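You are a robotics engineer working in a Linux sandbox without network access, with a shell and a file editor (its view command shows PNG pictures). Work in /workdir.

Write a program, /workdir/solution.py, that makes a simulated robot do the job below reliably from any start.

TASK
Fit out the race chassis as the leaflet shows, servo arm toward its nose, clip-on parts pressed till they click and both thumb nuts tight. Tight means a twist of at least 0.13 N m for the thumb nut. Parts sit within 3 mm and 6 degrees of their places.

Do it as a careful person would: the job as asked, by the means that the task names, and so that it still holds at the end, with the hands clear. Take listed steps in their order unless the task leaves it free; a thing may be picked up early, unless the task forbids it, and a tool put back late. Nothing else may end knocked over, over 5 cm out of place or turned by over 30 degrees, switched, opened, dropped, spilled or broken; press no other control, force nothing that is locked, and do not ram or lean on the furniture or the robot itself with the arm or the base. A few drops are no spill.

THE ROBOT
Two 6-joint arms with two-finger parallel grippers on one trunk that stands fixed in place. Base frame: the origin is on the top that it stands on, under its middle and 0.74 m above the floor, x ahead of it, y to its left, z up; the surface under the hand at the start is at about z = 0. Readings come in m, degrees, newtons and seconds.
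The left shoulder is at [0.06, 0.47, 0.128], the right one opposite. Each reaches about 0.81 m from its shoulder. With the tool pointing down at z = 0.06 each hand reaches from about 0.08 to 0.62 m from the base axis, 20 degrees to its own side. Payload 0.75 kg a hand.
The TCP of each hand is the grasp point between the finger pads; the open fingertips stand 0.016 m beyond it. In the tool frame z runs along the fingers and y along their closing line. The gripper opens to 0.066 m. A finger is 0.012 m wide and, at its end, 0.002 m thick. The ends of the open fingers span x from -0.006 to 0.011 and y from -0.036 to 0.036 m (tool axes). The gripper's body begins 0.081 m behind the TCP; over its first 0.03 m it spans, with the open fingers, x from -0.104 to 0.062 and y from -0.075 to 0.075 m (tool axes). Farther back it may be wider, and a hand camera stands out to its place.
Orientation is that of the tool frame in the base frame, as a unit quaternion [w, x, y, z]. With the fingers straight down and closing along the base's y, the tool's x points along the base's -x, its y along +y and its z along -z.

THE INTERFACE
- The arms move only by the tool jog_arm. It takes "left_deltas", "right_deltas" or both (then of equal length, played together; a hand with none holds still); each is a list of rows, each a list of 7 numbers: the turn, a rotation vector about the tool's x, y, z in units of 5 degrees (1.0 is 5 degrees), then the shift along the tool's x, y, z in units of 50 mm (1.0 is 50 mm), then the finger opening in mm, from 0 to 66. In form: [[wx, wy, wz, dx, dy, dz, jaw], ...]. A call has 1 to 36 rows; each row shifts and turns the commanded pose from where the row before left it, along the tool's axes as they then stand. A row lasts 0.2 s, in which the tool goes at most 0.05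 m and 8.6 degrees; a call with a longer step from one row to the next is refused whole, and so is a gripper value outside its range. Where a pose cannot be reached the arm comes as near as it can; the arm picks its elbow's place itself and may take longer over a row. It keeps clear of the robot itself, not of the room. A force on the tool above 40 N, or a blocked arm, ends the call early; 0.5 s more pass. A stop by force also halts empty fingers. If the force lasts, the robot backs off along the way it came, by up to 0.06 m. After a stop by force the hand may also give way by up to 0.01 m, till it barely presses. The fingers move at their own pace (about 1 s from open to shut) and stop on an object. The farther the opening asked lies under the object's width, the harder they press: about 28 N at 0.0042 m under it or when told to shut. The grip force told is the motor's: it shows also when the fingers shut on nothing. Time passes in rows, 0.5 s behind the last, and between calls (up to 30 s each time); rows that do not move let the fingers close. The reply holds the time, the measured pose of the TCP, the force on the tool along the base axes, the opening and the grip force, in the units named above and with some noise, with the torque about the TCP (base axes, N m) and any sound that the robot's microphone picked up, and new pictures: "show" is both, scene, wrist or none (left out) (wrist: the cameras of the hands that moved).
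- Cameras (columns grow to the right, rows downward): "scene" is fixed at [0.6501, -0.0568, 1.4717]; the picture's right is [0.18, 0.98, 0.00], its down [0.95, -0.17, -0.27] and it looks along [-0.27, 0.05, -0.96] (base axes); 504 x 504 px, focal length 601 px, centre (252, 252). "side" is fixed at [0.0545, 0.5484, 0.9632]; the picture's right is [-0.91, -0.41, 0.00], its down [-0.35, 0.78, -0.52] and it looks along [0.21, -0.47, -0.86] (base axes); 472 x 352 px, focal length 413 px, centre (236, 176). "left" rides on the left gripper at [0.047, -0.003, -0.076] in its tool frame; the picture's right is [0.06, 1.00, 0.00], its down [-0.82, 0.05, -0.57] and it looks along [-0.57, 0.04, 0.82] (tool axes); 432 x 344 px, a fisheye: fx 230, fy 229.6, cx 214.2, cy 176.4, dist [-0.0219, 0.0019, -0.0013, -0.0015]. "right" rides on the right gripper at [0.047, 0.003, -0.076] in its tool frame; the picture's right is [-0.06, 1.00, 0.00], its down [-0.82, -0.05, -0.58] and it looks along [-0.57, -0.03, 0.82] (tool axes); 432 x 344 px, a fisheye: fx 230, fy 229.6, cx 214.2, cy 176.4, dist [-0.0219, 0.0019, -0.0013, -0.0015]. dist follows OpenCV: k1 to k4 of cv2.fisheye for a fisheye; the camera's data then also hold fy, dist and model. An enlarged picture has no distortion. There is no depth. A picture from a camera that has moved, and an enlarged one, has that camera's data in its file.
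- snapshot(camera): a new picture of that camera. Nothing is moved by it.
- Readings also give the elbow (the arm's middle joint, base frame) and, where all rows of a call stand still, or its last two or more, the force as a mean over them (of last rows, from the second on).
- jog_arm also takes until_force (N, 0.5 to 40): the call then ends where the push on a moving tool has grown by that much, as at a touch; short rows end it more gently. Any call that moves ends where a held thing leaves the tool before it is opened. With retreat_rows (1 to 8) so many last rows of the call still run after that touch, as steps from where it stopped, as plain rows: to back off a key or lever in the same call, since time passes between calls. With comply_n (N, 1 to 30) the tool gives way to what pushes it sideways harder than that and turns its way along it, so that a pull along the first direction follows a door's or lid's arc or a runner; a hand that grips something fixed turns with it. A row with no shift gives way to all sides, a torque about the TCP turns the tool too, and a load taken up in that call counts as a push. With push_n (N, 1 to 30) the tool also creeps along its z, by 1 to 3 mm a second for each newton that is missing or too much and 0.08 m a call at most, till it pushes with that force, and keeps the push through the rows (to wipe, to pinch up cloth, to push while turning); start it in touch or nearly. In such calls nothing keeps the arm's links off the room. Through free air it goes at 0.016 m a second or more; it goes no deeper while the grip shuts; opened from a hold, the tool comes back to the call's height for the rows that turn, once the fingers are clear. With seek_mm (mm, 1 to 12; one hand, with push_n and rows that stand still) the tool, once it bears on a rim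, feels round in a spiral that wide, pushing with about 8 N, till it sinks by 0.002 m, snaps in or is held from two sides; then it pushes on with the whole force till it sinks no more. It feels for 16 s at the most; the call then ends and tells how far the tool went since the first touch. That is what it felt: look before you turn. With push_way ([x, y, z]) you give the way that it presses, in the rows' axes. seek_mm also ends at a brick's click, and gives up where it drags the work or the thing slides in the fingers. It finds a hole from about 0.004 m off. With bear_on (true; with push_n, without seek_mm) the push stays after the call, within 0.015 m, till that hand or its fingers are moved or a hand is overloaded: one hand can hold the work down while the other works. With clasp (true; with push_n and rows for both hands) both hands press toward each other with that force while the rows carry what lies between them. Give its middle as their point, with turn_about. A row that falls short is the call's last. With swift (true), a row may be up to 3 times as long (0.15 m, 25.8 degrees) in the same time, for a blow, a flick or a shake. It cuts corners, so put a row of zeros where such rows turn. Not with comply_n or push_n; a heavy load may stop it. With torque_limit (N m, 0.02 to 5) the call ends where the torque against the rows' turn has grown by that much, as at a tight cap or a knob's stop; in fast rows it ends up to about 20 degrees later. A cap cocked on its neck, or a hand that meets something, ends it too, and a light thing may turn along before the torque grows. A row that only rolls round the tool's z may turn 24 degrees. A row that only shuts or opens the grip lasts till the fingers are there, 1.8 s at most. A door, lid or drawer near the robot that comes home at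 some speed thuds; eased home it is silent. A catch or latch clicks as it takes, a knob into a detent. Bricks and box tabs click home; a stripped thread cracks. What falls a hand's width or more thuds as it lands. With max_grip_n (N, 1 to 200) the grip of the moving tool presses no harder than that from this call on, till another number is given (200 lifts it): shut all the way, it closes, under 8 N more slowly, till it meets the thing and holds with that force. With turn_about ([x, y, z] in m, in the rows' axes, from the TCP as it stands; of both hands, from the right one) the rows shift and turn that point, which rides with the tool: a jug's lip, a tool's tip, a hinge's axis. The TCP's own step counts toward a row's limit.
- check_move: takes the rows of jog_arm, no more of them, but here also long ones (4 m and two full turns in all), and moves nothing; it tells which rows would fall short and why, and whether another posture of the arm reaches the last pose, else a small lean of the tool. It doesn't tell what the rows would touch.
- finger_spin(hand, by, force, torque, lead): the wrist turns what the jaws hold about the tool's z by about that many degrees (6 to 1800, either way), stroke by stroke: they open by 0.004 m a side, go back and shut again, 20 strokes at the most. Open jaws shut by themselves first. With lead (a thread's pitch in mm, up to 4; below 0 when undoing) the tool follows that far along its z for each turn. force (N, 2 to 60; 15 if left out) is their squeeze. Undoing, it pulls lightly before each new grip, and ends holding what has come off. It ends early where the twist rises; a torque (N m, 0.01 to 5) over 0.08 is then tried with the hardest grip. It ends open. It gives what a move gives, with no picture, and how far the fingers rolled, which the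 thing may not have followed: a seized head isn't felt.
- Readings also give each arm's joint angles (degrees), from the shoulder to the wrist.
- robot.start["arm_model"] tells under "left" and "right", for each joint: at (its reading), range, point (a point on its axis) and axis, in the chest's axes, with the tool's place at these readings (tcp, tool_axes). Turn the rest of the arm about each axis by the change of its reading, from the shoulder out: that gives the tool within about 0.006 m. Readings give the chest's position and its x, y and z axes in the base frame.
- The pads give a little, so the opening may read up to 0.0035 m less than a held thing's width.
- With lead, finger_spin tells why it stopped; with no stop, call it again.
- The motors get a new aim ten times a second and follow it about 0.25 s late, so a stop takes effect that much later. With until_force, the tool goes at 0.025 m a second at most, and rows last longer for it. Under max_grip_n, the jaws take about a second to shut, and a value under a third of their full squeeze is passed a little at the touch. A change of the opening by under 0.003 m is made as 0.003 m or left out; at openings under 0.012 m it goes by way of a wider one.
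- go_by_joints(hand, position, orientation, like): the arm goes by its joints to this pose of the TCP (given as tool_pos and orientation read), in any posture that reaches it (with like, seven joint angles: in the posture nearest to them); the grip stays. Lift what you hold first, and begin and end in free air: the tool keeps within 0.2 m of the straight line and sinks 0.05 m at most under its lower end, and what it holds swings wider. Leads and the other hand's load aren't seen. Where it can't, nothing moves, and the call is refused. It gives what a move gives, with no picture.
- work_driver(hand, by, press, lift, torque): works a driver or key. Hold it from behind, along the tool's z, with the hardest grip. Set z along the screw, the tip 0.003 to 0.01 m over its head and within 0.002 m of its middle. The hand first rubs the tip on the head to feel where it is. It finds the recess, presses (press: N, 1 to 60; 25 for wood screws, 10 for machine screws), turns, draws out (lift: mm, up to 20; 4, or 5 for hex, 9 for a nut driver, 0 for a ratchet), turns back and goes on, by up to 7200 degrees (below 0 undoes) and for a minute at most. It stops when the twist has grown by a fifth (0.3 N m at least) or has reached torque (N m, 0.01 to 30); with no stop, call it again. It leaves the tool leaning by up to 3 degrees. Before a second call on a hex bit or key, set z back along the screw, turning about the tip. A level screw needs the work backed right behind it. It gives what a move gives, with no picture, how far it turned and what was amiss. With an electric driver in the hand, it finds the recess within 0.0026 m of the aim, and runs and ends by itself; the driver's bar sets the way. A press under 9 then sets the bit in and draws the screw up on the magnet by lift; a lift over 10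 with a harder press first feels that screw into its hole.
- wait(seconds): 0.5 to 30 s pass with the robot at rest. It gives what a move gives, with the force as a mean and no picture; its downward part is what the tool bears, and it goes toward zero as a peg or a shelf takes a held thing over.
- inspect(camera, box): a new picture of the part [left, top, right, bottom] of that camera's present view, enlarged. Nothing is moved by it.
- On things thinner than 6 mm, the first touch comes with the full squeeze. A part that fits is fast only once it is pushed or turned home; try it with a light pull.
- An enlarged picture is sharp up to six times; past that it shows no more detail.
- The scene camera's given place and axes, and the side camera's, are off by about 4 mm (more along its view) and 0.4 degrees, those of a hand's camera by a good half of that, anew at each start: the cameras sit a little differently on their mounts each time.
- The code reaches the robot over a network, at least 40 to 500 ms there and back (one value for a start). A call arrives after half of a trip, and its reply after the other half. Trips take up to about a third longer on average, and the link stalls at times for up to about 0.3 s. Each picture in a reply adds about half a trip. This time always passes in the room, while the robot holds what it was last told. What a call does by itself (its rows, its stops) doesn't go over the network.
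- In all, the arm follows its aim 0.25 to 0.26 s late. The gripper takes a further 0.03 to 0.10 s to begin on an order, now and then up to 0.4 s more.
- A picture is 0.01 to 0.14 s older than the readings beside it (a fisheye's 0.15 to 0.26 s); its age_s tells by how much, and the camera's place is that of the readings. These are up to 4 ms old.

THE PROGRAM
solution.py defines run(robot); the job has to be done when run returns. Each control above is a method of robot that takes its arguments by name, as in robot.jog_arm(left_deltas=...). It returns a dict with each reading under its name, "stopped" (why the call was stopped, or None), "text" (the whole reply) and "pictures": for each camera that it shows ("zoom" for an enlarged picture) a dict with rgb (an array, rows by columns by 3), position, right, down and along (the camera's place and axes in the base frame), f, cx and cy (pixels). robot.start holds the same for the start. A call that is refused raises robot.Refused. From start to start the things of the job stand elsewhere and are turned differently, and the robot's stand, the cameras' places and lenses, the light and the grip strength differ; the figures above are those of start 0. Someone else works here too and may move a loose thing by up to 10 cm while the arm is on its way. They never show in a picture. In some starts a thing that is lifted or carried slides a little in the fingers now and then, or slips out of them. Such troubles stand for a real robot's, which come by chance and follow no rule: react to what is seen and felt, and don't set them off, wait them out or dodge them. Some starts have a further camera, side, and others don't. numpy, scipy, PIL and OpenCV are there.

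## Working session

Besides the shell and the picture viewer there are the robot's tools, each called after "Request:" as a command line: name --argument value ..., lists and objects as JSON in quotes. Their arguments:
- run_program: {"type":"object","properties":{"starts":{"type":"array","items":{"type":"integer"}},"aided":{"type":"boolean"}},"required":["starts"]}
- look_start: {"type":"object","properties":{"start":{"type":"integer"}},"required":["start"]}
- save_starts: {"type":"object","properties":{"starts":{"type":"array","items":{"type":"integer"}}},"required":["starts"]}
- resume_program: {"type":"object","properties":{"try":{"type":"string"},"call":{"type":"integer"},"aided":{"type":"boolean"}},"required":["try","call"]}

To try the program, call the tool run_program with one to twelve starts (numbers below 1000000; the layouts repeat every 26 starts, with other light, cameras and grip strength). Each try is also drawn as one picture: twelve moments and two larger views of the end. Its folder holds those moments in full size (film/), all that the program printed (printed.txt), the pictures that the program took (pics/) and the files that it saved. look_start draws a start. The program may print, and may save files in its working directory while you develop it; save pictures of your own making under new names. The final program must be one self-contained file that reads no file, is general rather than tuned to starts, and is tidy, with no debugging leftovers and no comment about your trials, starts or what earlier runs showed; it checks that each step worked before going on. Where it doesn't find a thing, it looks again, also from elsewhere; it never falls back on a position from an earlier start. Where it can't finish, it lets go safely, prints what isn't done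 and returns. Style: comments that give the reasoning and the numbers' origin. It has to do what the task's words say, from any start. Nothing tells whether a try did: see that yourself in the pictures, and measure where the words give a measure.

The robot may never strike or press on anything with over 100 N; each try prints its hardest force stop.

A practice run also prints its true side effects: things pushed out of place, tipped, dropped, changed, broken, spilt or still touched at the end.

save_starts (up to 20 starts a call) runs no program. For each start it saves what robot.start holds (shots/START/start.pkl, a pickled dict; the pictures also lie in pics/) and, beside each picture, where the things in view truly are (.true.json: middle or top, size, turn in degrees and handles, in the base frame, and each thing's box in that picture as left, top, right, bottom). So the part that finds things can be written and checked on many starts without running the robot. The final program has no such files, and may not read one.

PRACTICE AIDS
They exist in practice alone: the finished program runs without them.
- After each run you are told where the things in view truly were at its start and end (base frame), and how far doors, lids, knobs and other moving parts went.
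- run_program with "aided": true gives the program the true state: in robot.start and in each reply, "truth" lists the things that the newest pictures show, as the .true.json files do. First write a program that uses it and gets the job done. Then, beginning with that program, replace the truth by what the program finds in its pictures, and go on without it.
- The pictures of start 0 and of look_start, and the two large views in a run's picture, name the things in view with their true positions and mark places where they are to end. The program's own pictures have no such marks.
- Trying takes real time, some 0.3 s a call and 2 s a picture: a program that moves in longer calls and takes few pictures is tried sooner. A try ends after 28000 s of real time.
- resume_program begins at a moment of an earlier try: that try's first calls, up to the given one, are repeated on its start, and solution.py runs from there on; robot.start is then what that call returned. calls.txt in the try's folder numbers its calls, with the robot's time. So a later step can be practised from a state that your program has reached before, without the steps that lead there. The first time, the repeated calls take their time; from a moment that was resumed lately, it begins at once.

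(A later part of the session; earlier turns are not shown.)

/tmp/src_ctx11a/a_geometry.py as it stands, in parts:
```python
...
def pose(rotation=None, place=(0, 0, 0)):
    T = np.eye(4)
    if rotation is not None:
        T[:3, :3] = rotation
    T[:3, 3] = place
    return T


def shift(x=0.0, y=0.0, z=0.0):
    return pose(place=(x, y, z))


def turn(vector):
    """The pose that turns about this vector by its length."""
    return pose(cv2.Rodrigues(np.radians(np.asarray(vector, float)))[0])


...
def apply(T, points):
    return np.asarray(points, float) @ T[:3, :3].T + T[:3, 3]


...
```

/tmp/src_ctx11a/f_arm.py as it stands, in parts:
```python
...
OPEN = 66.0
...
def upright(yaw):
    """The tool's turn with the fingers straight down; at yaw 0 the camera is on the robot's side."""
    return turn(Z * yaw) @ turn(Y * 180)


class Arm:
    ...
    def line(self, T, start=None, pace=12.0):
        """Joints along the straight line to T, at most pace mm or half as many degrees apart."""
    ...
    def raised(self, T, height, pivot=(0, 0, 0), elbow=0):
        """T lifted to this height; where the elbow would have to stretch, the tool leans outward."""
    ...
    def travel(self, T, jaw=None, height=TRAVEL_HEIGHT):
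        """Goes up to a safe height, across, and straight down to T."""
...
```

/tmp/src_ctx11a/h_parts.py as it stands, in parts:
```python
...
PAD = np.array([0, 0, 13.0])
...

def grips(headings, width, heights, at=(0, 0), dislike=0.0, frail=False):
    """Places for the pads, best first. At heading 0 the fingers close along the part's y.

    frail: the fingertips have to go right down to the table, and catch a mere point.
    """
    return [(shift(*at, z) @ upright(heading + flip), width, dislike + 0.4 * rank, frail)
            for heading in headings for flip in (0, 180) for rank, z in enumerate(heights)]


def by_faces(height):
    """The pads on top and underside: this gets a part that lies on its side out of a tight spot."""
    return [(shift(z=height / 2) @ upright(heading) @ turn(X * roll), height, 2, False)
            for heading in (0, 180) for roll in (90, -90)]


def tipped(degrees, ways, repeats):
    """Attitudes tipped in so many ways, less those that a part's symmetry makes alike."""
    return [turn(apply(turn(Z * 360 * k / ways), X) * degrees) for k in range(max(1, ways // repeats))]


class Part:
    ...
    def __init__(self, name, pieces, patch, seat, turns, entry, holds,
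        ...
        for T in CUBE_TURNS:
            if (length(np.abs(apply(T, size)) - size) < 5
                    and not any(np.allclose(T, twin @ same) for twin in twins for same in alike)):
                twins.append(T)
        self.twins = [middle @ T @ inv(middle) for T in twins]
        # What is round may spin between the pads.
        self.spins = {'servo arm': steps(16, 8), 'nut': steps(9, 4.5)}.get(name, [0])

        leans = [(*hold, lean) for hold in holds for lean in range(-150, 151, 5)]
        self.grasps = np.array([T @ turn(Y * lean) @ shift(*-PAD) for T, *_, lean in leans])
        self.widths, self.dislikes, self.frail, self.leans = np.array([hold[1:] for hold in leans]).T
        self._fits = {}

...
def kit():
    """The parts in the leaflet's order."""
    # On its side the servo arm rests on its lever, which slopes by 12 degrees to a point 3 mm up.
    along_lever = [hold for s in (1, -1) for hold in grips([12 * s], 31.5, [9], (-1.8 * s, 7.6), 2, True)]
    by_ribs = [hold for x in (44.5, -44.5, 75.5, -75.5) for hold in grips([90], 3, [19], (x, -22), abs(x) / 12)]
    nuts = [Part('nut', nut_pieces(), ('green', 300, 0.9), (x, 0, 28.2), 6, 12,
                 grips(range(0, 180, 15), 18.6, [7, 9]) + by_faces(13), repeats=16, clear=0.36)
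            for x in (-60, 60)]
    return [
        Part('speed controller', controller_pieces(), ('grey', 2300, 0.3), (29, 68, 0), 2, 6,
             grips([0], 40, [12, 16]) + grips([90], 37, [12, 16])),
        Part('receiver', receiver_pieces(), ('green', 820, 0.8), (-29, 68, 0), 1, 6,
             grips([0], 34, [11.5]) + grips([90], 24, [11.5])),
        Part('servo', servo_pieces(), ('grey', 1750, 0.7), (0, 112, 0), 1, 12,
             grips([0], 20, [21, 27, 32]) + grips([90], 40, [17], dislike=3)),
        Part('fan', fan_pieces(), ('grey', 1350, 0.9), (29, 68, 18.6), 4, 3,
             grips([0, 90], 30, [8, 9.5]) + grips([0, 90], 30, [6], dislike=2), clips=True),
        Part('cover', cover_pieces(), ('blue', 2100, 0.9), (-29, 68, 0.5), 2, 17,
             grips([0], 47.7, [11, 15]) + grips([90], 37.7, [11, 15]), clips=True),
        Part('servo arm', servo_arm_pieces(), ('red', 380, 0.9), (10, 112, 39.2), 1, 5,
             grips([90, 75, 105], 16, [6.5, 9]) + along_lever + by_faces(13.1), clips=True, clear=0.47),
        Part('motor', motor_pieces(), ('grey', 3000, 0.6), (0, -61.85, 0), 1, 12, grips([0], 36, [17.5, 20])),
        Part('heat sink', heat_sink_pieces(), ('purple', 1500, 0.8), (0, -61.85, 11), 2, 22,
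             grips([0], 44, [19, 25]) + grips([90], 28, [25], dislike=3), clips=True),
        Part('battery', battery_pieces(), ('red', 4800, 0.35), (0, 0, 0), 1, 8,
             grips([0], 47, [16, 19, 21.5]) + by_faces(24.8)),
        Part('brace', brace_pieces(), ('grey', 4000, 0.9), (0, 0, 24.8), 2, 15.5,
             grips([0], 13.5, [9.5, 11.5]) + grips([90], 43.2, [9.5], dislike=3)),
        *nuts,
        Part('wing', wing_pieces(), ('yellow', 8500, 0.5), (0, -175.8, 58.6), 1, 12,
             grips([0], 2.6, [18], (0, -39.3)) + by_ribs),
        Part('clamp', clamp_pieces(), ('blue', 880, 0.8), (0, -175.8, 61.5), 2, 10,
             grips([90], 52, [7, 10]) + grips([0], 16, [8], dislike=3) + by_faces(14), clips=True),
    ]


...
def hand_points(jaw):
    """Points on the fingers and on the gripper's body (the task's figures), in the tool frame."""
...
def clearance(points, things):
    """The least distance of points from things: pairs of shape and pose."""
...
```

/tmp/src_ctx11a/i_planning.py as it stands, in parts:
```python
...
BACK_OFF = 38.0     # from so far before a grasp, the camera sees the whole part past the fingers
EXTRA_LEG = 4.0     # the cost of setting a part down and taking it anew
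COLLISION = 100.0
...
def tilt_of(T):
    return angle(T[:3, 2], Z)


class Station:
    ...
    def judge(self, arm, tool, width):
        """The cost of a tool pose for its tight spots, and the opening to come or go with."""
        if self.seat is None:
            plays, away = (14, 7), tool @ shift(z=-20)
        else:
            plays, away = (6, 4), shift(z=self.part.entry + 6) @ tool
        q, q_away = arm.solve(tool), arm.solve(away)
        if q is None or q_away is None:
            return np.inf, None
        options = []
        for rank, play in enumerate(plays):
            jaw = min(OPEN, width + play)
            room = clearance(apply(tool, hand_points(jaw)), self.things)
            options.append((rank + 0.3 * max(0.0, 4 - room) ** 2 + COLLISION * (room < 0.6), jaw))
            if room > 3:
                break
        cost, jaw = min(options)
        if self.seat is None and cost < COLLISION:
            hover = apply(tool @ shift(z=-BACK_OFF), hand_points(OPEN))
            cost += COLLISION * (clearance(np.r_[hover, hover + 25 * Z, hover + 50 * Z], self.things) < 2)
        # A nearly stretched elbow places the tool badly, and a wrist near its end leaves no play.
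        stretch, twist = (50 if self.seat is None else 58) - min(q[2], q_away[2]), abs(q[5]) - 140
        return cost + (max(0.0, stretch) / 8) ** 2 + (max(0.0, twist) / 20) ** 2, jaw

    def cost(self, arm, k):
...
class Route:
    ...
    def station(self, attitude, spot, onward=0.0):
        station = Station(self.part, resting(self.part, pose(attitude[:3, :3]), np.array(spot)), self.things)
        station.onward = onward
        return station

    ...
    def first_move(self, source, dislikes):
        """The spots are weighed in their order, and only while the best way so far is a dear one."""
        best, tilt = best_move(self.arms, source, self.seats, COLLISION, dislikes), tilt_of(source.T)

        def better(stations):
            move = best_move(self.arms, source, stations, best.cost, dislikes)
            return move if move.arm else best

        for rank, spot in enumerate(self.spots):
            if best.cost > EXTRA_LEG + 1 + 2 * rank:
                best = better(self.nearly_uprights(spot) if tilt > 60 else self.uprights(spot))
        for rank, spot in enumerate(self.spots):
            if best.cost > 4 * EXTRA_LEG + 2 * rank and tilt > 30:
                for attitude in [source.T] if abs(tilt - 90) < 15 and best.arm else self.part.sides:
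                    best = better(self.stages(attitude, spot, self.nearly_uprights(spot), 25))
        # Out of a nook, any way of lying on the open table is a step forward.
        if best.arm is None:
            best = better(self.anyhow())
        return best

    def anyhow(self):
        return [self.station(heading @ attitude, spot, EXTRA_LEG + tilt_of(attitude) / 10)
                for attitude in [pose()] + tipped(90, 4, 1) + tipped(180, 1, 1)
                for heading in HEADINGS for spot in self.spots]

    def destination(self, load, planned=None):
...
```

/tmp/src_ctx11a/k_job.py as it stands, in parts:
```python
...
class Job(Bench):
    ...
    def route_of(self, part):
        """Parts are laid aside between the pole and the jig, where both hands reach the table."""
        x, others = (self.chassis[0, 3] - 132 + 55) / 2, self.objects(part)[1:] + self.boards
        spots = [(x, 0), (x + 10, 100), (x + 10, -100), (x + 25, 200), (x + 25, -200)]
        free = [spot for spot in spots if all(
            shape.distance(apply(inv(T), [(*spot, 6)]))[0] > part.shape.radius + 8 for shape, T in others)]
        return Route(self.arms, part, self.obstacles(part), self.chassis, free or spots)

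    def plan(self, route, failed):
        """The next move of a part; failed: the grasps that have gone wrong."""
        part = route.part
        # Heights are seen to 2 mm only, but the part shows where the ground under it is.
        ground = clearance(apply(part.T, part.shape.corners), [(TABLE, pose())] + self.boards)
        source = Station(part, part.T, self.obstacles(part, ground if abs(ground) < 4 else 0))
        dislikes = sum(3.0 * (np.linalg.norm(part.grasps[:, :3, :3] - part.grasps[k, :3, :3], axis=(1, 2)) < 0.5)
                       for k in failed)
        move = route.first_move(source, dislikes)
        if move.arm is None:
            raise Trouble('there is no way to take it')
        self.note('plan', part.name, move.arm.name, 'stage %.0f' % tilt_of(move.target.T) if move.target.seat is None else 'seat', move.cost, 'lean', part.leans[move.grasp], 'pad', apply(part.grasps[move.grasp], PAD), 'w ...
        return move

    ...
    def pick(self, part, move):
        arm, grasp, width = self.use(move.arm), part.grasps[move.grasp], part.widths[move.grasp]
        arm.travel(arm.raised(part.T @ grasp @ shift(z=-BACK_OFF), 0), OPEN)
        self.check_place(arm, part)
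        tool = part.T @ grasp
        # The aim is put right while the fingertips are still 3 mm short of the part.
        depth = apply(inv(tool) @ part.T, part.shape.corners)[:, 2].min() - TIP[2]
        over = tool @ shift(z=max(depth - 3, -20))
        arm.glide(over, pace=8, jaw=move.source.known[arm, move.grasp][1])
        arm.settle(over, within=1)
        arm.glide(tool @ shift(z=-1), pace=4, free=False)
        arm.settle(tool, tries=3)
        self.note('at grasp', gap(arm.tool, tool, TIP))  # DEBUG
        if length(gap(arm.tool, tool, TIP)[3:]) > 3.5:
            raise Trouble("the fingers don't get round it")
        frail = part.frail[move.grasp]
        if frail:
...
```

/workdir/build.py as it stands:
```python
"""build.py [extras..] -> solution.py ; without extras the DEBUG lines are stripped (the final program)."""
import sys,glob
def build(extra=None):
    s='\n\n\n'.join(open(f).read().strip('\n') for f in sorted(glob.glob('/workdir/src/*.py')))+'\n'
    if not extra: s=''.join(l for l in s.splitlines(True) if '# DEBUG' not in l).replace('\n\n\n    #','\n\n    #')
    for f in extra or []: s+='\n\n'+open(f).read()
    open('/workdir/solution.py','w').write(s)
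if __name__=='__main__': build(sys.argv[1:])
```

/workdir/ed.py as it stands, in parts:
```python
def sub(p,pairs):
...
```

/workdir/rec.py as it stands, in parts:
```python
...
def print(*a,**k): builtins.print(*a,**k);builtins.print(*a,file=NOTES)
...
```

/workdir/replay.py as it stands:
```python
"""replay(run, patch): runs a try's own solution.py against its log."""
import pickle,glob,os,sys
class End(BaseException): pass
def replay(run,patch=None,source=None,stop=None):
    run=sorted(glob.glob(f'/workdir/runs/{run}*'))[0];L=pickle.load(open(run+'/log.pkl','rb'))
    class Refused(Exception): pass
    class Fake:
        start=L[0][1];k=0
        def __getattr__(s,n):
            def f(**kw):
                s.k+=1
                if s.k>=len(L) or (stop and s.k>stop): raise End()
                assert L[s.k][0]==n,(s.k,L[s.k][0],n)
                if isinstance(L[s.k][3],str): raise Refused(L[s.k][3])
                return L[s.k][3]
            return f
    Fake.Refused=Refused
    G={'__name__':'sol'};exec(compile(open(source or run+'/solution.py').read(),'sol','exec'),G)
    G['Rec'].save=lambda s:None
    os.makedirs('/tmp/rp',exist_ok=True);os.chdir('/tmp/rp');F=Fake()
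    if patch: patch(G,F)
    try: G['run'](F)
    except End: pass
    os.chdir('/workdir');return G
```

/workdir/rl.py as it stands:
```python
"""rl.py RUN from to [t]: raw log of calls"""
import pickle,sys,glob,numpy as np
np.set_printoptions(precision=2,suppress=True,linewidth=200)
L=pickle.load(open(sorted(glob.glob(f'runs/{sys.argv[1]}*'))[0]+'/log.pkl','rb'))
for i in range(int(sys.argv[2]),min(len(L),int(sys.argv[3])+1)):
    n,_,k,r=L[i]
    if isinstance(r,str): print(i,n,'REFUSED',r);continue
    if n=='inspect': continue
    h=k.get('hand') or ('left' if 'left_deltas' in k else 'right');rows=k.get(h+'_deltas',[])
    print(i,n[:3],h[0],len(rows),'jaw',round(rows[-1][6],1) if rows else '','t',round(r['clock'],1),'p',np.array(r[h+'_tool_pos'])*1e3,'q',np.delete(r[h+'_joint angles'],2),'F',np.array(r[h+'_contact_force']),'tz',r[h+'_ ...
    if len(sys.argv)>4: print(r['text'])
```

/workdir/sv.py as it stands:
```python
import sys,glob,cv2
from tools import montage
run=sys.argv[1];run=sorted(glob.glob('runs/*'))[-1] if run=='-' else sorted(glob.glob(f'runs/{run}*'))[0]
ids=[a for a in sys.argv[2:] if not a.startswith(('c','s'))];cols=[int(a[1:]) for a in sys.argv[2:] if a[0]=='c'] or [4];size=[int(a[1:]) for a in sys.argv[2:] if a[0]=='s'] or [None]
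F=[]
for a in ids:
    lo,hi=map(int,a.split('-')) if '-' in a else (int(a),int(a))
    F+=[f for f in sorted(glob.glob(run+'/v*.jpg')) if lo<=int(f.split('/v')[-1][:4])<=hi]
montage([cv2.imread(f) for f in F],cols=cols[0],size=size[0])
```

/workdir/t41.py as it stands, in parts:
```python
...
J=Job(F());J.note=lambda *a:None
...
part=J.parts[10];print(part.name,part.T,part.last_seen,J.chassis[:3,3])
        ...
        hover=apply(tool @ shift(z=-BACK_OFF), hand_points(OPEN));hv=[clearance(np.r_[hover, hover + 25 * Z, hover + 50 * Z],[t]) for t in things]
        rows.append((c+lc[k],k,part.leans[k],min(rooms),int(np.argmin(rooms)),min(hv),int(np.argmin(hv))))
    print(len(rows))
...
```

```bash
cd /workdir; export OMP_NUM_THREADS=1 OPENBLAS_NUM_THREADS=1; python - <<'E'
from ed import sub
sub('src/h_parts.py',[
('''def grips(headings, width, heights, at=(0, 0), dislike=0.0, frail=False):
    """Places for the pads, best first. At heading 0 the fingers close along the part's y.

    frail: the fingertips have to go right down to the table, and catch a mere point.
    """
    return [(shift(*at, z) @ upright(heading + flip), width, dislike + 0.4 * rank, frail)
            for heading in headings for flip in (0, 180) for rank, z in enumerate(heights)]


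def by_faces(height):
    """The pads on top and underside: this gets a part that lies on its side out of a tight spot."""
    return [(shift(z=height / 2) @ upright(heading) @ turn(X * roll), height, 2, False)
            for heading in (0, 180) for roll in (90, -90)]
''','''def leaning(T, leans=range(-175, 181, 5)):
    """The tool's poses with its pads at T, at each lean about their closing line."""
    return [T @ turn(Y * lean) @ shift(*-PAD) for lean in leans]


def grips(headings, width, heights, at=(0, 0), dislike=0.0, frail=False):
    """Grasps with the pads at these heights, best first. At heading 0 they close along the part's y.

    frail: the fingertips have to go right down to the table, and catch a mere point.
    """
    return [(T, width, dislike + 0.4 * rank, frail)
            for heading in headings for flip in (0, 180) for rank, z in enumerate(heights)
            for T in leaning(shift(*at, z) @ upright(heading + flip))]


def by_faces(height):
    """The pads on top and underside: this gets a part that lies on its side out of a tight spot."""
    return [(T, height, 2, False) for heading in (0, 180) for roll in (90, -90)
            for T in leaning(shift(z=height / 2) @ upright(heading) @ turn(X * roll))]


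def from_below(headings, width, height):
    """The pads near the underside: a flat part that lies upside down leaves no room for the others."""
    return [(T, width, 1, False) for heading in headings for flip in (0, 180)
            for T in leaning(shift(z=height) @ upright(heading + flip), range(120, 241, 5))]
'''),
('''        leans = [(*hold, lean) for hold in holds for lean in range(-150, 151, 5)]
        self.grasps = np.array([T @ turn(Y * lean) @ shift(*-PAD) for T, *_, lean in leans])
        self.widths, self.dislikes, self.frail, self.leans = np.array([hold[1:] for hold in leans]).T
''','''        self.grasps, self.widths, self.dislikes, self.frail = map(np.array, zip(*holds))
'''),
('''grips(range(0, 180, 15), 18.6, [7, 9]) + by_faces(13), repeats=16, clear=0.36)''',
 '''grips(range(0, 180, 15), 18.6, [7, 9]) + by_faces(13) + from_below(range(0, 180, 15), 18.6, 4.5),
                 repeats=16, clear=0.36)'''),
('''grips([0], 34, [11.5]) + grips([90], 24, [11.5])),''','''grips([0], 34, [11.5]) + grips([90], 24, [11.5]) + from_below([0], 34, 6) + from_below([90], 24, 6)),'''),
('''grips([0, 90], 30, [8, 9.5]) + grips([0, 90], 30, [6], dislike=2), clips=True),''',
 '''grips([0, 90], 30, [8, 9.5]) + grips([0, 90], 30, [6], dislike=2) + from_below([0, 90], 30, 2.5),
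             clips=True),'''),
('''grips([0], 13.5, [9.5, 11.5]) + grips([90], 43.2, [9.5], dislike=3)),''','''grips([0], 13.5, [9.5, 11.5]) + grips([90], 43.2, [9.5], dislike=3) + from_below([0], 18, 1)),'''),
])
sub('src/k_job.py',[("'lean', part.leans[move.grasp], ","")])
sub('src/i_planning.py',[('''    def anyhow(self):
        return [self.station(heading @ attitude, spot, EXTRA_LEG + tilt_of(attitude) / 10)
                for attitude in [pose()] + tipped(90, 4, 1) + tipped(180, 1, 1)
''','''    def anyhow(self):
        """Any way of leaving a part; let go at 130 degrees, one that lay upside down topples."""
        return [self.station(heading @ attitude, spot, EXTRA_LEG + tilt_of(attitude) / 5)
                for attitude in [pose()] + tipped(90, 4, 1) + tipped(130, 4, 1) + tipped(180, 1, 1)
''')])
E
time timeout 570 python t42.py over 28 "receiver,fan,nut,brace" 0,1,2,3,4,5,6,7,8,9,10,11
```

```text
0 OK  325 85 receiver [-23. 387.] l c19 w34 45>45 t90 | l c9 w34 25>45 t20 | l c1 w34 0>0 seat 17s
1 OK  375 -115 fan [-51. 296.] l c29 w30 45>45 t90 | l c8 w30 35>35 t20 | r c1 w30 5>5 seat 19s
2 OK  325 85 nut [-62. 252.] l c20 w19 40>50 t90 | l c9 w19 25>45 t20 | l c0 w19 0>0 seat 47s
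3 OK  325 85 brace [-164. -272.] r c32 w18 25>25 t130 | l c24 w18 10>30 t90 | l c25 w14 10>10 t90 | r c8 w14 30>40 t20 | l c0 w14 0>0 seat 10s
4 OK  325 35 receiver [-31. 323.] l c18 w24 45>45 t90 | r c8 w24 35>35 t20 | l c1 w34 0>0 seat 17s
5 OK  375 -65 fan [-22. 257.] l c20 w30 45>45 t90 | r c9 w30 35>35 t20 | l c1 w30 10>10 seat 41s
6 OK  375 -115 nut [-78. 448.] l c20 w19 40>50 t90 | r c8 w19 35>35 t20 | r c0 w19 0>0 seat 32s
7 OK  375 85 brace [ -23. -318.] r c20 w18 35>55 t90 | l c8 w14 35>35 t20 | l c0 w14 0>0 seat 4s
8 OK  325 35 receiver [ 56. 434.] l c18 w24 45>45 t90 | r c8 w24 35>35 t20 | l c1 w34 0>0 seat 17s
9 OK  375 -115 fan [  6. 291.] l c20 w30 45>45 t90 | r c8 w30 35>35 t20 | r c1 w30 5>5 seat 15s
10 OK  325 35 nut [-54. 269.] l c30 w19 40>50 t90 | r c8 w19 40>30 t20 | l c0 w19 0>0 seat 55s
11 OK  325 -115 brace [  61. -298.] r c28 w18 45>45 t90 | r c8 w14 35>35 t20 | r c0 w14 0>0 seat 4s
bad 0 of 28
real	4m38.925s
user	4m36.871s
sys	0m0.855s
```

```bash
cd /workdir; export OMP_NUM_THREADS=1 OPENBLAS_NUM_THREADS=1; python - <<'E'
from ed import sub
sub('src/i_planning.py',[('''                for attitude in [source.T] if abs(tilt - 90) < 15 and best.arm else self.part.sides:
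''','''                as_it_is = abs(tilt - 90) < 15 and best.arm
                for attitude in [source.T] if as_it_is else self.low(self.part.sides):
'''),
('''        return [self.station(heading @ attitude, spot, EXTRA_LEG + tilt_of(attitude) / 5)
                for attitude in [pose()] + tipped(90, 4, 1) + tipped(130, 4, 1) + tipped(180, 1, 1)
                for heading in HEADINGS for spot in self.spots]
''','''        attitudes = self.low([pose()] + tipped(90, 4, 1) + tipped(130, 4, 1) + tipped(180, 1, 1))
        return [self.station(heading @ attitude, spot, EXTRA_LEG + tilt_of(attitude) / 5)
                for attitude in attitudes for heading in HEADINGS for spot in self.spots]

    def low(self, attitudes):
        """Leaves out those in which a part of over 100 mm would stand on its end."""
        return [T for T in attitudes if np.ptp(apply(T, self.part.shape.corners)[:, 2]) < 100]
''')])
E
time timeout 570 python t42.py over 28 "brace,wing" 0,1,2,3,4,5,6,7,8,9,10,11; timeout 300 python t42.py side 14
```

```text
0 BAD 325 85 brace [-186. -224.] r c37 w18 0>50 t130 | r c43 w18 50>50 t130 | r c43 w18 50>50 t130 | r c43 w18 50>50 t130 | r c43 w18 50>50 t130 | r c43 w18 50>50 t130 7s
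1 OK  375 -115 wing [ -15. -273.] r c27 w3 35>55 t90 | r c11 w3 30>40 t20 | r c0 w3 0>0 seat 5s
2 BAD 325 85 brace [  42. -270.] r c37 w18 0>50 t130 | r c43 w18 50>50 t130 | r c43 w18 50>50 t130 | r c43 w18 50>50 t130 | r c43 w18 50>50 t130 | r c43 w18 50>50 t130 7s
3 OK  325 85 wing [-164. -272.] r c30 w3 35>55 t90 | l c11 w3 35>35 t20 | r c0 w3 0>0 seat 4s
4 BAD 325 35 brace [ -31. -344.] r c37 w18 0>50 t130 | r c43 w18 50>50 t130 | r c43 w18 50>50 t130 | r c43 w18 50>50 t130 | r c43 w18 50>50 t130 | r c43 w18 50>50 t130 27s
5 OK  375 -65 wing [  11. -316.] r c27 w3 35>55 t90 | l c11 w3 35>35 t20 | r c0 w3 0>0 seat 8s
6 BAD 375 -115 brace [  26. -354.] r c37 w18 0>50 t130 | r c43 w18 50>50 t130 | r c43 w18 50>50 t130 | r c43 w18 50>50 t130 | r c43 w18 50>50 t130 | r c43 w18 50>50 t130 20s
7 OK  375 85 wing [ -23. -318.] r c27 w3 35>55 t90 | l c11 w3 35>35 t20 | r c0 w3 0>0 seat 4s
8 BAD 325 35 brace [  56. -308.] r c37 w18 0>50 t130 | r c43 w18 50>50 t130 | r c43 w18 50>50 t130 | r c43 w18 50>50 t130 | r c43 w18 50>50 t130 | r c43 w18 50>50 t130 22s
9 OK  375 -115 wing [  46. -306.] r c30 w3 35>55 t90 | r c11 w3 35>35 t20 | r c0 w3 0>0 seat 4s
10 BAD 325 35 brace [  96. -438.] r c37 w18 0>50 t130 | r c43 w18 50>50 t130 | r c43 w18 50>50 t130 | r c43 w18 50>50 t130 | r c43 w18 50>50 t130 | r c43 w18 50>50 t130 17s
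11 OK  325 -115 wing [  52. -326.] r c27 w3 35>55 t90 | r c11 w3 35>35 t20 | r c0 w3 0>0 seat 12s
bad 6 of 28
0 OK  325 85 speed controller [-23. 387.] l c8 w40 35>35 t20 | l c0 w40 0>0 seat 2s
1 OK  375 -115 receiver [-186.  331.] l c8 w34 35>35 t20 | r c1 w34 0>0 seat 3s
2 OK  325 85 servo [-62. 252.] l c8 w20 35>35 t20 | l c0 w20 0>0 seat 2s
3 OK  325 85 fan [108. 320.] l c8 w30 35>35 t20 | l c0 w30 0>0 seat 4s
4 OK  325 35 cover [-31. 323.] l c8 w48 35>35 t20 | l c0 w38 0>0 seat 1s
5 OK  375 -65 servo arm [-115.  246.] l c17 w13 2>2 t90 | r c11 w32 25>46 t20 | l c0 w16 0>0 seat 15s
6 BAD 375 -115 motor [ -78. -328.] NONE 11s
7 OK  375 85 heat sink [  20. -350.] r c8 w44 35>35 t20 | l c1 w44 5>5 seat 3s
8 OK  325 35 battery [  56. -308.] r c10 w47 35>35 t20 | l c2 w47 0>0 seat 11s
9 OK  375 -115 brace [   6. -406.] r c8 w14 35>35 t20 | r c0 w14 0>0 seat 0s
10 OK  325 35 nut [-54. 269.] l c9 w19 25>45 t20 | l c0 w19 0>0 seat 9s
11 OK  325 -115 nut [-190.  209.] l c8 w19 35>35 t20 | r c0 w19 0>0 seat 2s
12 OK  375 -65 wing [ 164. -292.] r c8 w3 35>35 t20 | r c0 w3 0>0 seat 0s
13 OK  325 85 clamp [ 22. 333.] l c11 w16 35>35 t20 | r c0 w52 5>5 seat 3s
bad 1 of 14
real	2m19.514s
user	2m18.582s
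sys	0m0.859s
```

```bash
cd /workdir; export OMP_NUM_THREADS=1 OPENBLAS_NUM_THREADS=1; sed -i 's/part.leans\[k\]/180-tilt_of(tool)/' t41.py; cat >> t41.py <<'E'
for leg in range(5):
    t=time.time();m=J.plan(J.route_of(part),[])
    print(f"{m.arm.name[0]} c{m.cost:.0f} w{part.widths[m.grasp]:.0f} {180-tilt_of(m.source.tools[m.grasp]):.0f}>{180-tilt_of(m.target.tools[m.grasp]):.0f} t{tilt_of(m.target.T):.0f}",time.time()-t)
    if m.target.seat is not None: break
    part.T=m.target.rests
E
python t41.py
```

```text
nut None [497.55 240.65   4.64] [319.77  36.89  28.23]
-3.5000000000000018
left 1476
1476
[ 103.7 3914.    40.     1.5   20.     1.1    7. ]
[107.  871.   40.   -0.2   0.    0.9   7. ]
[ 110.1 3922.    45.    -1.     4.     2.     7. ]
[110.2 872.   45.   -1.1   0.    3.6   7. ]
[ 111.3 3915.    45.    -1.4    2.     3.6    7. ]
[ 112.  3913.    35.    -1.9    4.     1.4    7. ]
[ 112.1 1356.    55.    -0.6    0.     7.1    4. ]
[ 112.4 1070.    45.    -1.7    4.     1.     7. ]
[113.1 943.   40.   -2.2   0.    0.9   7. ]
[ 114.6 1142.    45.    -2.4    0.     1.     7. ]
[114.7 870.   35.   -2.7   4.    0.2   7. ]
[ 116.  3970.    55.    -1.9    2.     7.5    4. ]
[117.1 942.   35.   -3.2   4.    0.2   7. ]
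[117.5 944.   45.   -3.1   0.    3.6   7. ]
[117.6 362.   15.   -3.3   7.   -8.3   7. ]
right 0
0Traceback (most recent call last):
  File "/workdir/t41.py", line 27, in <module>
    t=time.time();m=J.plan(J.route_of(part),[])
                    ~~~~~~^^^^^^^^^^^^^^^^^^^^^
  File "<string>", line 2014, in plan
Trouble: there is no way to take it
```

```bash
cd /workdir; export OMP_NUM_THREADS=1 OPENBLAS_NUM_THREADS=1; python - <<'E'
from ed import sub
sub('src/i_planning.py',[('''        """The cost of a tool pose for its tight spots, and the opening to come or go with."""
''','''        """The cost of a tool pose for its tight spots, and the openings to hover and to come or go with."""
'''),
('''            return np.inf, None
''','''            return np.inf, None, None
'''),
('''        cost, jaw = min(options)
        if self.seat is None and cost < COLLISION:
            hover = apply(tool @ shift(z=-BACK_OFF), hand_points(OPEN))
            cost += COLLISION * (clearance(np.r_[hover, hover + 25 * Z, hover + 50 * Z], self.things) < 2)
''','''        (cost, jaw), hover_jaw = min(options), OPEN
        if self.seat is None and cost < COLLISION and not self.can_hover(tool, OPEN):
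            cost, hover_jaw = cost + (5 if self.can_hover(tool, jaw) else COLLISION), jaw
'''),
('''        return cost + (max(0.0, stretch) / 8) ** 2 + (max(0.0, twist) / 20) ** 2, jaw
''','''        return cost + (max(0.0, stretch) / 8) ** 2 + (max(0.0, twist) / 20) ** 2, hover_jaw, jaw

    def can_hover(self, tool, jaw):
        """Whether the hand has room to come down from above to its last look before a grasp."""
        hand = apply(tool @ shift(z=-BACK_OFF), hand_points(jaw))
        return clearance(np.r_[hand, hand + 25 * Z, hand + 50 * Z], self.things) >= 2
''')])
sub('src/k_job.py',[('''        arm.travel(arm.raised(part.T @ grasp @ shift(z=-BACK_OFF), 0), OPEN)
''','''        _, hover_jaw, jaw = move.source.known[arm, move.grasp]
        arm.travel(arm.raised(part.T @ grasp @ shift(z=-BACK_OFF), 0), hover_jaw)
'''),
('''jaw=move.source.known[arm, move.grasp][1])''','''jaw=jaw)''')])
E
python t41.py | tail -5
```

```text
l c43 w19 40>33 t130 42.91045641899109
l c23 w19 10>30 t90 44.5335488319397
l c22 w19 0>0 t90 44.26125884056091
r c8 w19 40>30 t20 3.273134708404541
l c0 w19 0>0 t0 0.05201220512390137
```

```bash
cd /workdir; export OMP_NUM_THREADS=1 OPENBLAS_NUM_THREADS=1; python mkresume.py 050_start93 586; grep -c "" solution.py
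```

```text
2536
```

Request:
resume_program --try "050_start93" --call 586

```text
start 93: the program ran to its end; ended at 9522 s after 3609 calls; force stops 1, the hardest at 40 N; side effects: none; picture: runs/051_start93/film.png
truly, at the start (base frame, m): steering servo middle [0.233, 0.32, 0.028], turned -82.0 degrees; radio receiver middle [0.324, 0.429, 0.012], turned -159.0 degrees; speed controller middle [0.383, 0.317, 0.017], turned -13.0 degrees; brushless motor middle [0.235, -0.321, 0.024], turned -90.0 degrees; race battery middle [0.207, -0.222, 0.019], turned -106.0 degrees; battery brace middle [0.301, -0.307, 0.014], turned -177.0 degrees; buggy wing middle [0.411, -0.238, 0.02], turned -90.0 degrees; servo arm middle [0.403, 0.38, 0.013], turned 161.0 degrees; receiver cover middle [0.3, 0.371, 0.017], turned -88.0 degrees; cooling fan middle [0.463, 0.308, 0.012], turned 13.0 degrees; heat sink middle [0.429, -0.373, 0.019], turned -61.0 degrees; thumb nut middle [0.231, 0.384, 0.013], turned -10.0 degrees; thumb nut middle [0.435, 0.257, 0.009], turned -179.0 degrees; wing clamp middle [0.461, 0.387, 0.013], turned -60.0 degrees; race chassis middle [0.325, 0.035, 0.052], turned -90.0 degrees; set-up jig middle [0.325, 0.046, 0.007], turned -90.0 degrees
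truly, at the end (base frame, m): steering servo middle [0.324, 0.156, 0.05], turned -91.0 degrees; radio receiver middle [0.294, 0.112, 0.036], turned -91.0 degrees; speed controller middle [0.352, 0.112, 0.039], turned -91.0 degrees; brushless motor middle [0.315, -0.018, 0.046], turned -91.0 degrees; race battery middle [0.322, 0.044, 0.041], turned -91.0 degrees; battery brace middle [0.322, 0.043, 0.061], turned 89.0 degrees; buggy wing middle [0.411, -0.238, 0.02], turned -90.0 degrees; servo arm middle [0.334, 0.164, 0.074], turned -90.0 degrees; receiver cover middle [0.295, 0.112, 0.039], turned 89.0 degrees; cooling fan middle [0.352, 0.112, 0.053], turned -1.0 degrees; heat sink middle [0.322, -0.018, 0.055], turned 89.0 degrees; thumb nut middle [0.231, 0.384, 0.013], turned -10.0 degrees; thumb nut middle [0.263, 0.045, 0.064], turned -17.0 degrees; wing clamp middle [0.461, 0.387, 0.013], turned -60.0 degrees; sensor plug middle [0.234, 0.535, 0.006], turned 90.0 degrees; sensor plug middle [0.234, 0.577, 0.006], turned 90.0 degrees
nut: stopped in row 3 (left hand): the force on the tool passed its limit at 40 N (the readings are from after the stop); the commanded pose is now the measured one; trying again
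nut: it doesn't get tight; trying again
nut: it doesn't get tight; trying again
nut: it doesn't get tight; trying again
nut: it doesn't get tight; trying again
nut: it doesn't get tight; trying again
nut: it doesn't get tight; trying again
nut: it doesn't get tight; trying again
nut: it doesn't get tight; trying again
nut: it doesn't get tight; trying again
nut: it doesn't get tight; trying again
nut: it doesn't get tight; trying again
nut: it doesn't get tight; trying again
nut: it doesn't get tight; trying again
nut: it doesn't get tight; trying again
nut: it doesn't get tight; trying again
nut: it doesn't get tight; trying again
nut: it doesn't get tight; trying again
nut: it doesn't get tight; trying again
nut: it doesn't get tight; trying again
Traceback (most recent call last):
  File "solution.py", line 2457, in do
    self.fit_part(left[0])
    ~~~~~~~~~~~~~^^^^^^^^^
  File "solution.py", line 2441, in fit_part
    raise GivenUp(f"the {part.name} won't go on")
<run_path>.GivenUp: the nut won't go on
Not done: the nut won't go on; not fitted: nut, nut, wing, clamp
cpu 199 calls 3610
```

```bash
cd /workdir; head -130 runs/051_start93/notes.txt | cut -c1-200
```

```text
[36] spot green [494.89 243.07  15.  ] 290 True 0.84
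[43] identify ['nut'] nut 0.44 [497.63 240.73   2.94] 0.6
[43]    colour 0.98 0.9
[52]    way 0.48 True 0.51 13.23
[52] plan nut left seat 11.65 pad [0. 0. 9.] w 18.6 ground -3.46 tilts 30.51 29.77
[57] hover 0.49 [-0.34  0.18  0.03  0.   -0.23  0.35]
nut: stopped in row 3 (left hand): the force on the tool passed its limit at 40 N (the readings are from after the stop); the commanded pose is now the measured one; trying again
[67] spot green [494.81 243.2   15.  ] 287 True 0.84
[74] identify ['nut'] nut 0.44 [497.59 240.74   2.81] 0.72
[74]    colour 0.98 0.9
[83]    way 0.47 True 0.68 13.23
[83] plan nut left seat 12.35 pad [0. 0. 7.] w 18.6 ground -3.61 tilts 40.66 39.76
[88] hover 0.54 [-0.3   0.22 -0.04 -0.13 -0.12  0.36]
[91] at grasp [ 0.16 -0.37 -0.46  0.39 -0.27  0.29]
[93] width 17.6 18.6 28.8
[95] in hand 0.52 [ 0.04 -0.44 -0.7   0.29 -0.26  0.06]  17.6
[100] in hand 0.53 [-0.4  -0.34  0.13 -0.06 -0.01  0.11]  17.6
[101] chassis 0.64 318 [-0.22 -0.13 -0.22  0.12 -1.33 -0.09]
[103] over seat [ 0.2   0.05 -0.25  0.03  0.17 16.46]
[104] in hand 0.55 [ 0.01 -0.01 -0.05  0.01  0.01 -0.02]  17.6
[105] chassis 0.65 312 [-0.13 -0.02 -0.03  0.09  1.1   0.05]
[107] over seat [-0.03 -0.03 -0.    0.15  0.56 13.33]
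[108] pressed 2 [ 0.    0.44 -0.06 -0.95  0.02  3.51] [ 3.6 -6.7  5.5] []
[110] in hand 0.55 [-0.05  0.06  0.18  0.02  0.   -0.04]  17.6
[111] chassis 0.59 374 [-0.09 -0.1  -0.02 -0.5  -0.7  -0.34]
[111] seated 0.75 3.6 0.54
[119] chassis 0.72 264 [0.16 0.13 0.09 0.05 0.61 0.63]
[120] nut 0.56 [ 0.    0.07 -9.62 -0.22 -0.42 -0.67]
[130] stroke None [-0.21  0.34  0.09] 17.8 -0.02
[134] nut 0.52 [ 0.02  0.05 -7.32  0.19  0.17 -1.36]
[140] stroke None [ 0.38  0.53 -0.4 ] 17.6 -0.03
[144] nut 0.5 [ 0.03  0.04 -2.28 -0.13  0.01 -1.27]
[152] stroke None [ 1.03  1.42 -0.38] 17.4 0.01
[156] nut 0.49 [ 0.05  0.06  0.07  0.19 -0.07 -0.98]
[163] stroke None [-0.58 -0.02 -0.39] 17.8 -0.01
[167] nut 0.47 [ 0.04  0.09  2.3  -0.28 -0.27 -1.37]
[171] stroke None [ 0.52  0.65 -0.18] 17.6 -0.06
[175] nut 0.5 [ 0.04  0.17  7.63  0.19  0.34 -1.28]
[180] stroke None [ 0.11 -0.    0.  ] 17.6 0.03
[184] nut 0.49 [ 0.06  0.14  8.53 -0.42 -0.06 -1.26]
[188] stroke None [0.   0.23 0.  ] 17.8 0.02
[192] nut 0.49 [  0.02   0.03 -10.24   0.38   0.12  -1.33]
[200] stroke None [-0.26  0.77  0.52] 17.6 0.03
[204] nut 0.52 [ 0.04  0.04 -8.62 -0.11  0.04 -1.27]
[209] stroke None [-0.14  0.01  0.32] 17.6 0.07
[213] nut 0.49 [ 0.03  0.03 -7.32  0.22  0.03 -1.2 ]
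[221] stroke None [ 1.05  0.92 -0.18] 17.8 -0.01
[225] nut 0.51 [ 0.    0.09 -2.96 -0.22  0.01 -1.21]
[232] stroke None [0.   0.56 0.51] 17.6 -0.01
[236] nut 0.47 [ 0.02  0.07 -0.19  0.32  0.07 -1.26]
[242] stroke None [-0.27  0.12  0.1 ] 17.6 0.03
[246] nut 0.47 [ 0.06  0.09  1.81 -0.17  0.22 -1.29]
[250] stroke None [0.26 0.21 0.12] 17.8 0.0
[254] nut 0.5 [ 0.09  0.12  6.88 -0.11  0.05 -1.31]
[260] stroke None [-0.52 -0.32 -0.11] 17.6 0.0
[264] nut 0.54 [ 0.06  0.08  9.37 -0.05 -0.02 -1.18]
[269] stroke None [-0.53 -0.5  -0.2 ] 17.8 -0.02
[273] nut 0.51 [  0.01   0.05 -10.34  -0.39  -0.03  -1.12]
[278] stroke None [-0.21 -0.08 -0.01] 17.8 0.0
[282] nut 0.51 [ 0.    0.04 -8.09  0.11  0.1  -1.33]
[286] stroke None [-0.11  0.    0.1 ] 17.6 0.03
[290] nut 0.53 [ 0.02  0.04 -5.72  0.04 -0.15 -1.1 ]
[295] stroke None [-0.21  0.08 -0.31] 17.8 0.03
nut: it doesn't get tight; trying again
[305] chassis 0.63 287 [ 0.04  0.07 -0.09  0.12  0.55 -0.12]
[306] nut 0.53 [-0.   -0.04 -3.14  0.04 -0.46 -0.3 ]
[316] stroke None [-0.66  0.12  0.61] 17.8 0.01
[320] nut 0.45 [ 0.07  0.06  1.08 -0.47  0.65 -0.94]
[325] stroke None [-0.98  0.16  0.02] 17.6 0.01
[329] nut 0.5 [ 0.05  0.11  4.55  0.28 -0.39 -1.01]
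[337] stroke None [-0.08 -0.01 -0.19] 17.8 -0.01
[341] nut 0.51 [ 0.05  0.13  7.72  0.41  0.51 -1.29]
[346] stroke None [-0.3   0.12 -0.1 ] 17.6 0.04
[350] nut 0.52 [ 0.07  0.12 10.52 -0.49 -0.24 -1.11]
[357] stroke None [ 0.84  0.49 -0.08] 17.6 0.03
[361] nut 0.5 [ 0.06  0.08 12.03  0.16  0.35 -1.06]
[369] stroke None [-0.27  0.56  0.02] 17.8 0.02
[373] nut 0.49 [-0.02 -0.   -7.18  0.41 -0.48 -0.95]
[379] stroke None [-0.41  0.23  0.19] 17.6 -0.06
[383] nut 0.48 [ 0.03 -0.   -4.12 -0.4   0.18 -1.09]
[387] stroke None [-0.59 -0.28  0.1 ] 17.6 -0.01
[391] nut 0.47 [ 0.04  0.03 -2.06 -0.42 -0.17 -0.69]
[396] stroke None [-0.29 -0.21 -0.28] 17.8 0.01
[400] nut 0.45 [ 0.01  0.06  2.08  0.59  0.09 -1.1 ]
[406] stroke None [ 0.3   0.62 -0.02] 17.4 0.0
[410] nut 0.49 [ 0.07  0.15  8.14 -0.08  0.22 -1.16]
[416] stroke None [-0.27  0.02  0.12] 17.6 0.02
[420] nut 0.49 [ 0.04  0.05  9.77  0.52 -0.19 -1.09]
[425] stroke None [-0.61  0.01  0.2 ] 17.8 0.03
[429] nut 0.48 [  0.01   0.01 -10.46  -0.43   0.45  -1.2 ]
[434] stroke None [-0.39 -0.07  0.39] 17.6 -0.04
[438] nut 0.5 [ 0.03  0.07 -9.92  0.06  0.12 -1.15]
[443] stroke None [-0.73 -0.1  -0.29] 17.6 -0.01
[447] nut 0.53 [-0.02  0.01 -7.72  0.21 -0.56 -1.21]
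[452] stroke None [ 0.02  0.42 -0.09] 17.8 0.05
[456] nut 0.5 [-0.02  0.02 -5.28 -0.7   0.23 -0.98]
[463] stroke None [ 0.11 -0.29  0.12] 17.6 0.01
[467] nut 0.49 [ 0.02 -0.   -3.37  0.57 -0.04 -0.86]
[473] stroke None [-1.01  0.48  0.11] 17.6 0.02
[477] nut 0.48 [ 0.03  0.01 -2.01 -0.22  0.14 -0.92]
[482] stroke None [-0.4   0.66 -0.29] 17.8 0.02
nut: it doesn't get tight; trying again
[492] chassis 0.65 290 [ 0.01  0.   -0.09 -0.07  0.35  0.21]
[493] nut 0.53 [-0.    0.   -2.37  0.06 -0.31 -0.39]
[503] stroke None [-0.34  0.76  0.19] 17.8 0.01
[507] nut 0.5 [ 0.04  0.06  0.84 -0.31  0.11 -1.18]
[515] stroke None [0.1  0.64 0.  ] 17.4 -0.03
[519] nut 0.47 [ 0.04  0.06  2.04 -0.11 -0.3  -1.17]
[524] stroke None [0.1  0.52 0.02] 17.8 -0.01
[528] nut 0.48 [ 0.05  0.07  4.25  0.07 -0.68 -1.2 ]
[533] stroke None [ 0.42  0.42 -0.48] 17.6 0.01
[537] nut 0.49 [ 0.    0.03 -8.    0.02  0.55 -1.16]
[542] stroke None [0.43 0.54 0.32] 17.6 0.02
[546] nut 0.52 [ 0.01  0.03 -5.38 -0.07  0.33 -1.34]
[550] stroke None [0.08 0.55 0.31] 17.8 0.01
[554] nut 0.49 [ 0.03  0.05 -2.96  0.35  0.03 -1.32]
[560] stroke None [0.12 0.74 0.21] 17.4 -0.02
[564] nut 0.47 [ 0.04  0.09  1.21 -0.08 -0.02 -1.28]
[569] stroke None [-0.42 -0.54 -0.22] 17.8 -0.01
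[573] nut 0.51 [ 0.09  0.12  4.33 -0.03 -0.56 -1.41]
[578] stroke None [ 0.54  0.18 -0.28] 17.8 0.06
[582] nut 0.49 [ 0.08  0.13  8.02  0.24  0.48 -1.32]
[588] stroke None [-0.01 -0.18  0.31] 17.6 -0.01
[592] nut 0.52 [ -0.     0.03 -11.    -0.14   0.28  -1.33]
[600] stroke None [0.69 0.6  0.21] 17.8 -0.01
[604] nut 0.51 [ 0.01  0.05 -8.43 -0.19 -0.09 -1.26]
[609] stroke None [ 0.04  0.45 -0.08] 17.6 0.0
[613] nut 0.51 [ 0.03  0.04 -4.74  0.35  0.21 -1.38]
[618] stroke None [-0.29 -0.21 -0.09] 17.6 -0.01
[622] nut 0.49 [ 0.04  0.04 -1.06 -0.43 -0.05 -1.19]
```

```bash
cd /workdir; cat src/e_spotting.py | sed -n 75,150p; python rl.py 051_start93 52 62; python sv.py 051_start93 42 43 49 50 51 52 57 88 120 c3 s420
```

```text
    return filled[inside].sum() / max(inside.sum(), 1)


def changes(before, after):
    """What is new in a fixed camera's picture: how striking each patch is, and its middle pixel."""
    old, new = (cv2.GaussianBlur(p.rgb.astype(np.float32), (0, 0), 1.2) + 10 for p in (before, after))
    new *= np.median(old / new, axis=(0, 1))
    # The chassis may have shifted by two pixels on its jig, and grain stays under 12 grey levels.
    near = np.ones((5, 5))
    excess = np.clip(np.maximum(new - cv2.dilate(old, near), cv2.erode(old, near) - new).max(2) - 12, 0, 30)
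    count, labels = cv2.connectedComponents(cv2.dilate(np.uint8(excess > 0), np.ones((11, 11))))
    patches = [cv2.moments(excess * (labels == k)) for k in range(1, count)]
    return [(m['m00'], np.array([m['m10'], m['m01']]) / m['m00']) for m in patches if m['m00'] > 150]


def lying(part, attitudes, point, step):
    """The poses in which a part, in any of these attitudes and headings, lies under a point."""
    poses = []
    for attitude in attitudes:
        # Upright or overturned, a part repeats itself within a turn.
        span = 360 / part.repeats if abs(attitude[2, 2]) > 0.999 else 360
        count = math.ceil(math.radians(span) * part.shape.radius / step)
        poses += [resting(part, turn(Z * span * k / count) @ attitude, point[:2]) for k in range(count)]
    return poses


def weight_of(seen):
    """The edges found beyond what chance would give. Parts seldom lie upside down."""
    return seen.count * (seen.support - 0.3) * (1 + 0.2 * min(0.0, seen.T[2, 2]))


def refit(part, T, pictures, others):
    stride = max(1, round(part.shape.radius / 30))
    return fit(part.shape, T, pictures, 18, (10, 10, 10, 5, 5, 5), others, stride)


def lettering(T, pictures):
    """How much redder the battery's label is at its maker's name than diagonally opposite."""
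    name = grid(np.arange(-33, 13), np.arange(10, 15), [24.8])
    redness = 0.0
    for picture, sign in itertools.product(pictures, (1, -1)):
        rgb = sample(picture.rgb, picture.project(apply(T, name * (sign, sign, 1)))[None]).mean((0, 1))
        redness += sign * (rgb[0] - rgb[1])
    return redness


def which_way(part, T, pictures, others):
    """A box has the same outline when it is turned round or over; only its marks tell.

    Returns the best fit, and whether another way round fits nearly as well.
    """
    fits = [refit(part, T @ twin, pictures, others) for twin in part.twins]
    if part.name == 'battery':
        # Its terminals are too faint to tell its ends apart.
        fits = [f for f in fits if f.T[2, 2] < 0.5 or lettering(f.T, pictures) > 0] or fits
    best, *rest = sorted(fits, key=weight_of, reverse=True)
    return best, any(weight_of(f) > 0.88 * weight_of(best) for f in rest)


def recognise(part, pictures, point, reach, others, aloft, stages):
    """Fits of a part that lies within reach of a point, in these stages of its attitudes.

    It lies on the table or a board, or else aloft, at about the point's own height.
    """
    shape, fits = part.shape, []
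    coarse, stride = 0.55 + shape.radius / 70, max(2, round(shape.radius / 12))
    shifts = grid(steps(reach, 1.6 * coarse), steps(reach, 1.6 * coarse), steps(12, 3) if aloft else (0, 3, 6))
    for attitudes, step in (part.attitudes + part.tumbled * part.dropped)[stages]:
        poses = lying(part, attitudes, point, step * coarse)
        if aloft:
            poses = [shift(z=point[2] - apply(T, shape.middle)[2]) @ T for T in poses]
        found = search(shape, poses, shifts, pictures, coarse, others, stride)
        fits += [refit(part, T, pictures, others) for _, T in found]
        if max(fits, key=weight_of).support > part.clear + 0.15:
            break
    return fits
53 jog l 5 jaw 66.0 t 1279.9 p [489.9 243.9 172.6] q [  27.8   22.7   69.2    0.    83.7 -152.6] F [-0.7  0.6 -6.4] tz 0.01 w 66.0 0.1  
54 jog l 36 jaw 32.6 t 1287.7 p [492.8 238.4 167.9] q [26.4 10.  92.8  5.4 51.4 18.1] F [12.  -6.1  2.3] tz -0.06 w 33.0 0.1  
55 jog l 35 jaw 32.6 t 1295.3 p [480.8 258.4 174.2] q [ 25.   -1.4 113.8  10.3  22.7 168.5] F [ 7.7 -4.2 -1.4] tz 0.06 w 33.0 0.1  
56 jog l 12 jaw 32.6 t 1298.3 p [481.2 258.1  51.6] q [ 25.2  13.5 115.2  11.5  18.5 167.3] F [-7.7  2.9  0.9] tz 0.01 w 33.0 0.0  
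58 jog l 5 jaw 32.6 t 1300.2 p [491.7 253.2  31.4] q [ 25.2  18.2 111.6  10.7  19.6 167.9] F [-8.3  2.3  2.7] tz -0.01 w 33.0 0.2  
59 jog l 6 jaw 32.6 t 1302.0 p [497.  249.6  28.5] q [ 25.2  19.4 110.6  12.1  19.1 164.6] F [-22.4  13.4  17. ] tz -1.56 w 33.0 0.1  
60 jog l 3 jaw 32.6 t 1303.2 p [497.7 249.4  29.1] q [ 25.2  19.3 110.5  11.5  19.  164.9] F [-1.4  0.5  3.4] tz -0.4 w 33.0 0.0  stopped in row 3 (left hand): the force on the tool passed i
61 go_ l 0 jaw  t 1304.0 p [498.  249.2  29.4] q [ 25.2  19.3 110.5  11.6  18.9 164.6] F [-6.3  3.9 11.1] tz -0.5 w 33.0 0.1  
62 jog l 3 jaw 41.0 t 1305.4 p [498.  250.8  28.9] q [ 25.1  19.3 110.5  10.9  19.1 165.4] F [-4.6  4.   2.1] tz 0.02 w 40.7 0.1  
```

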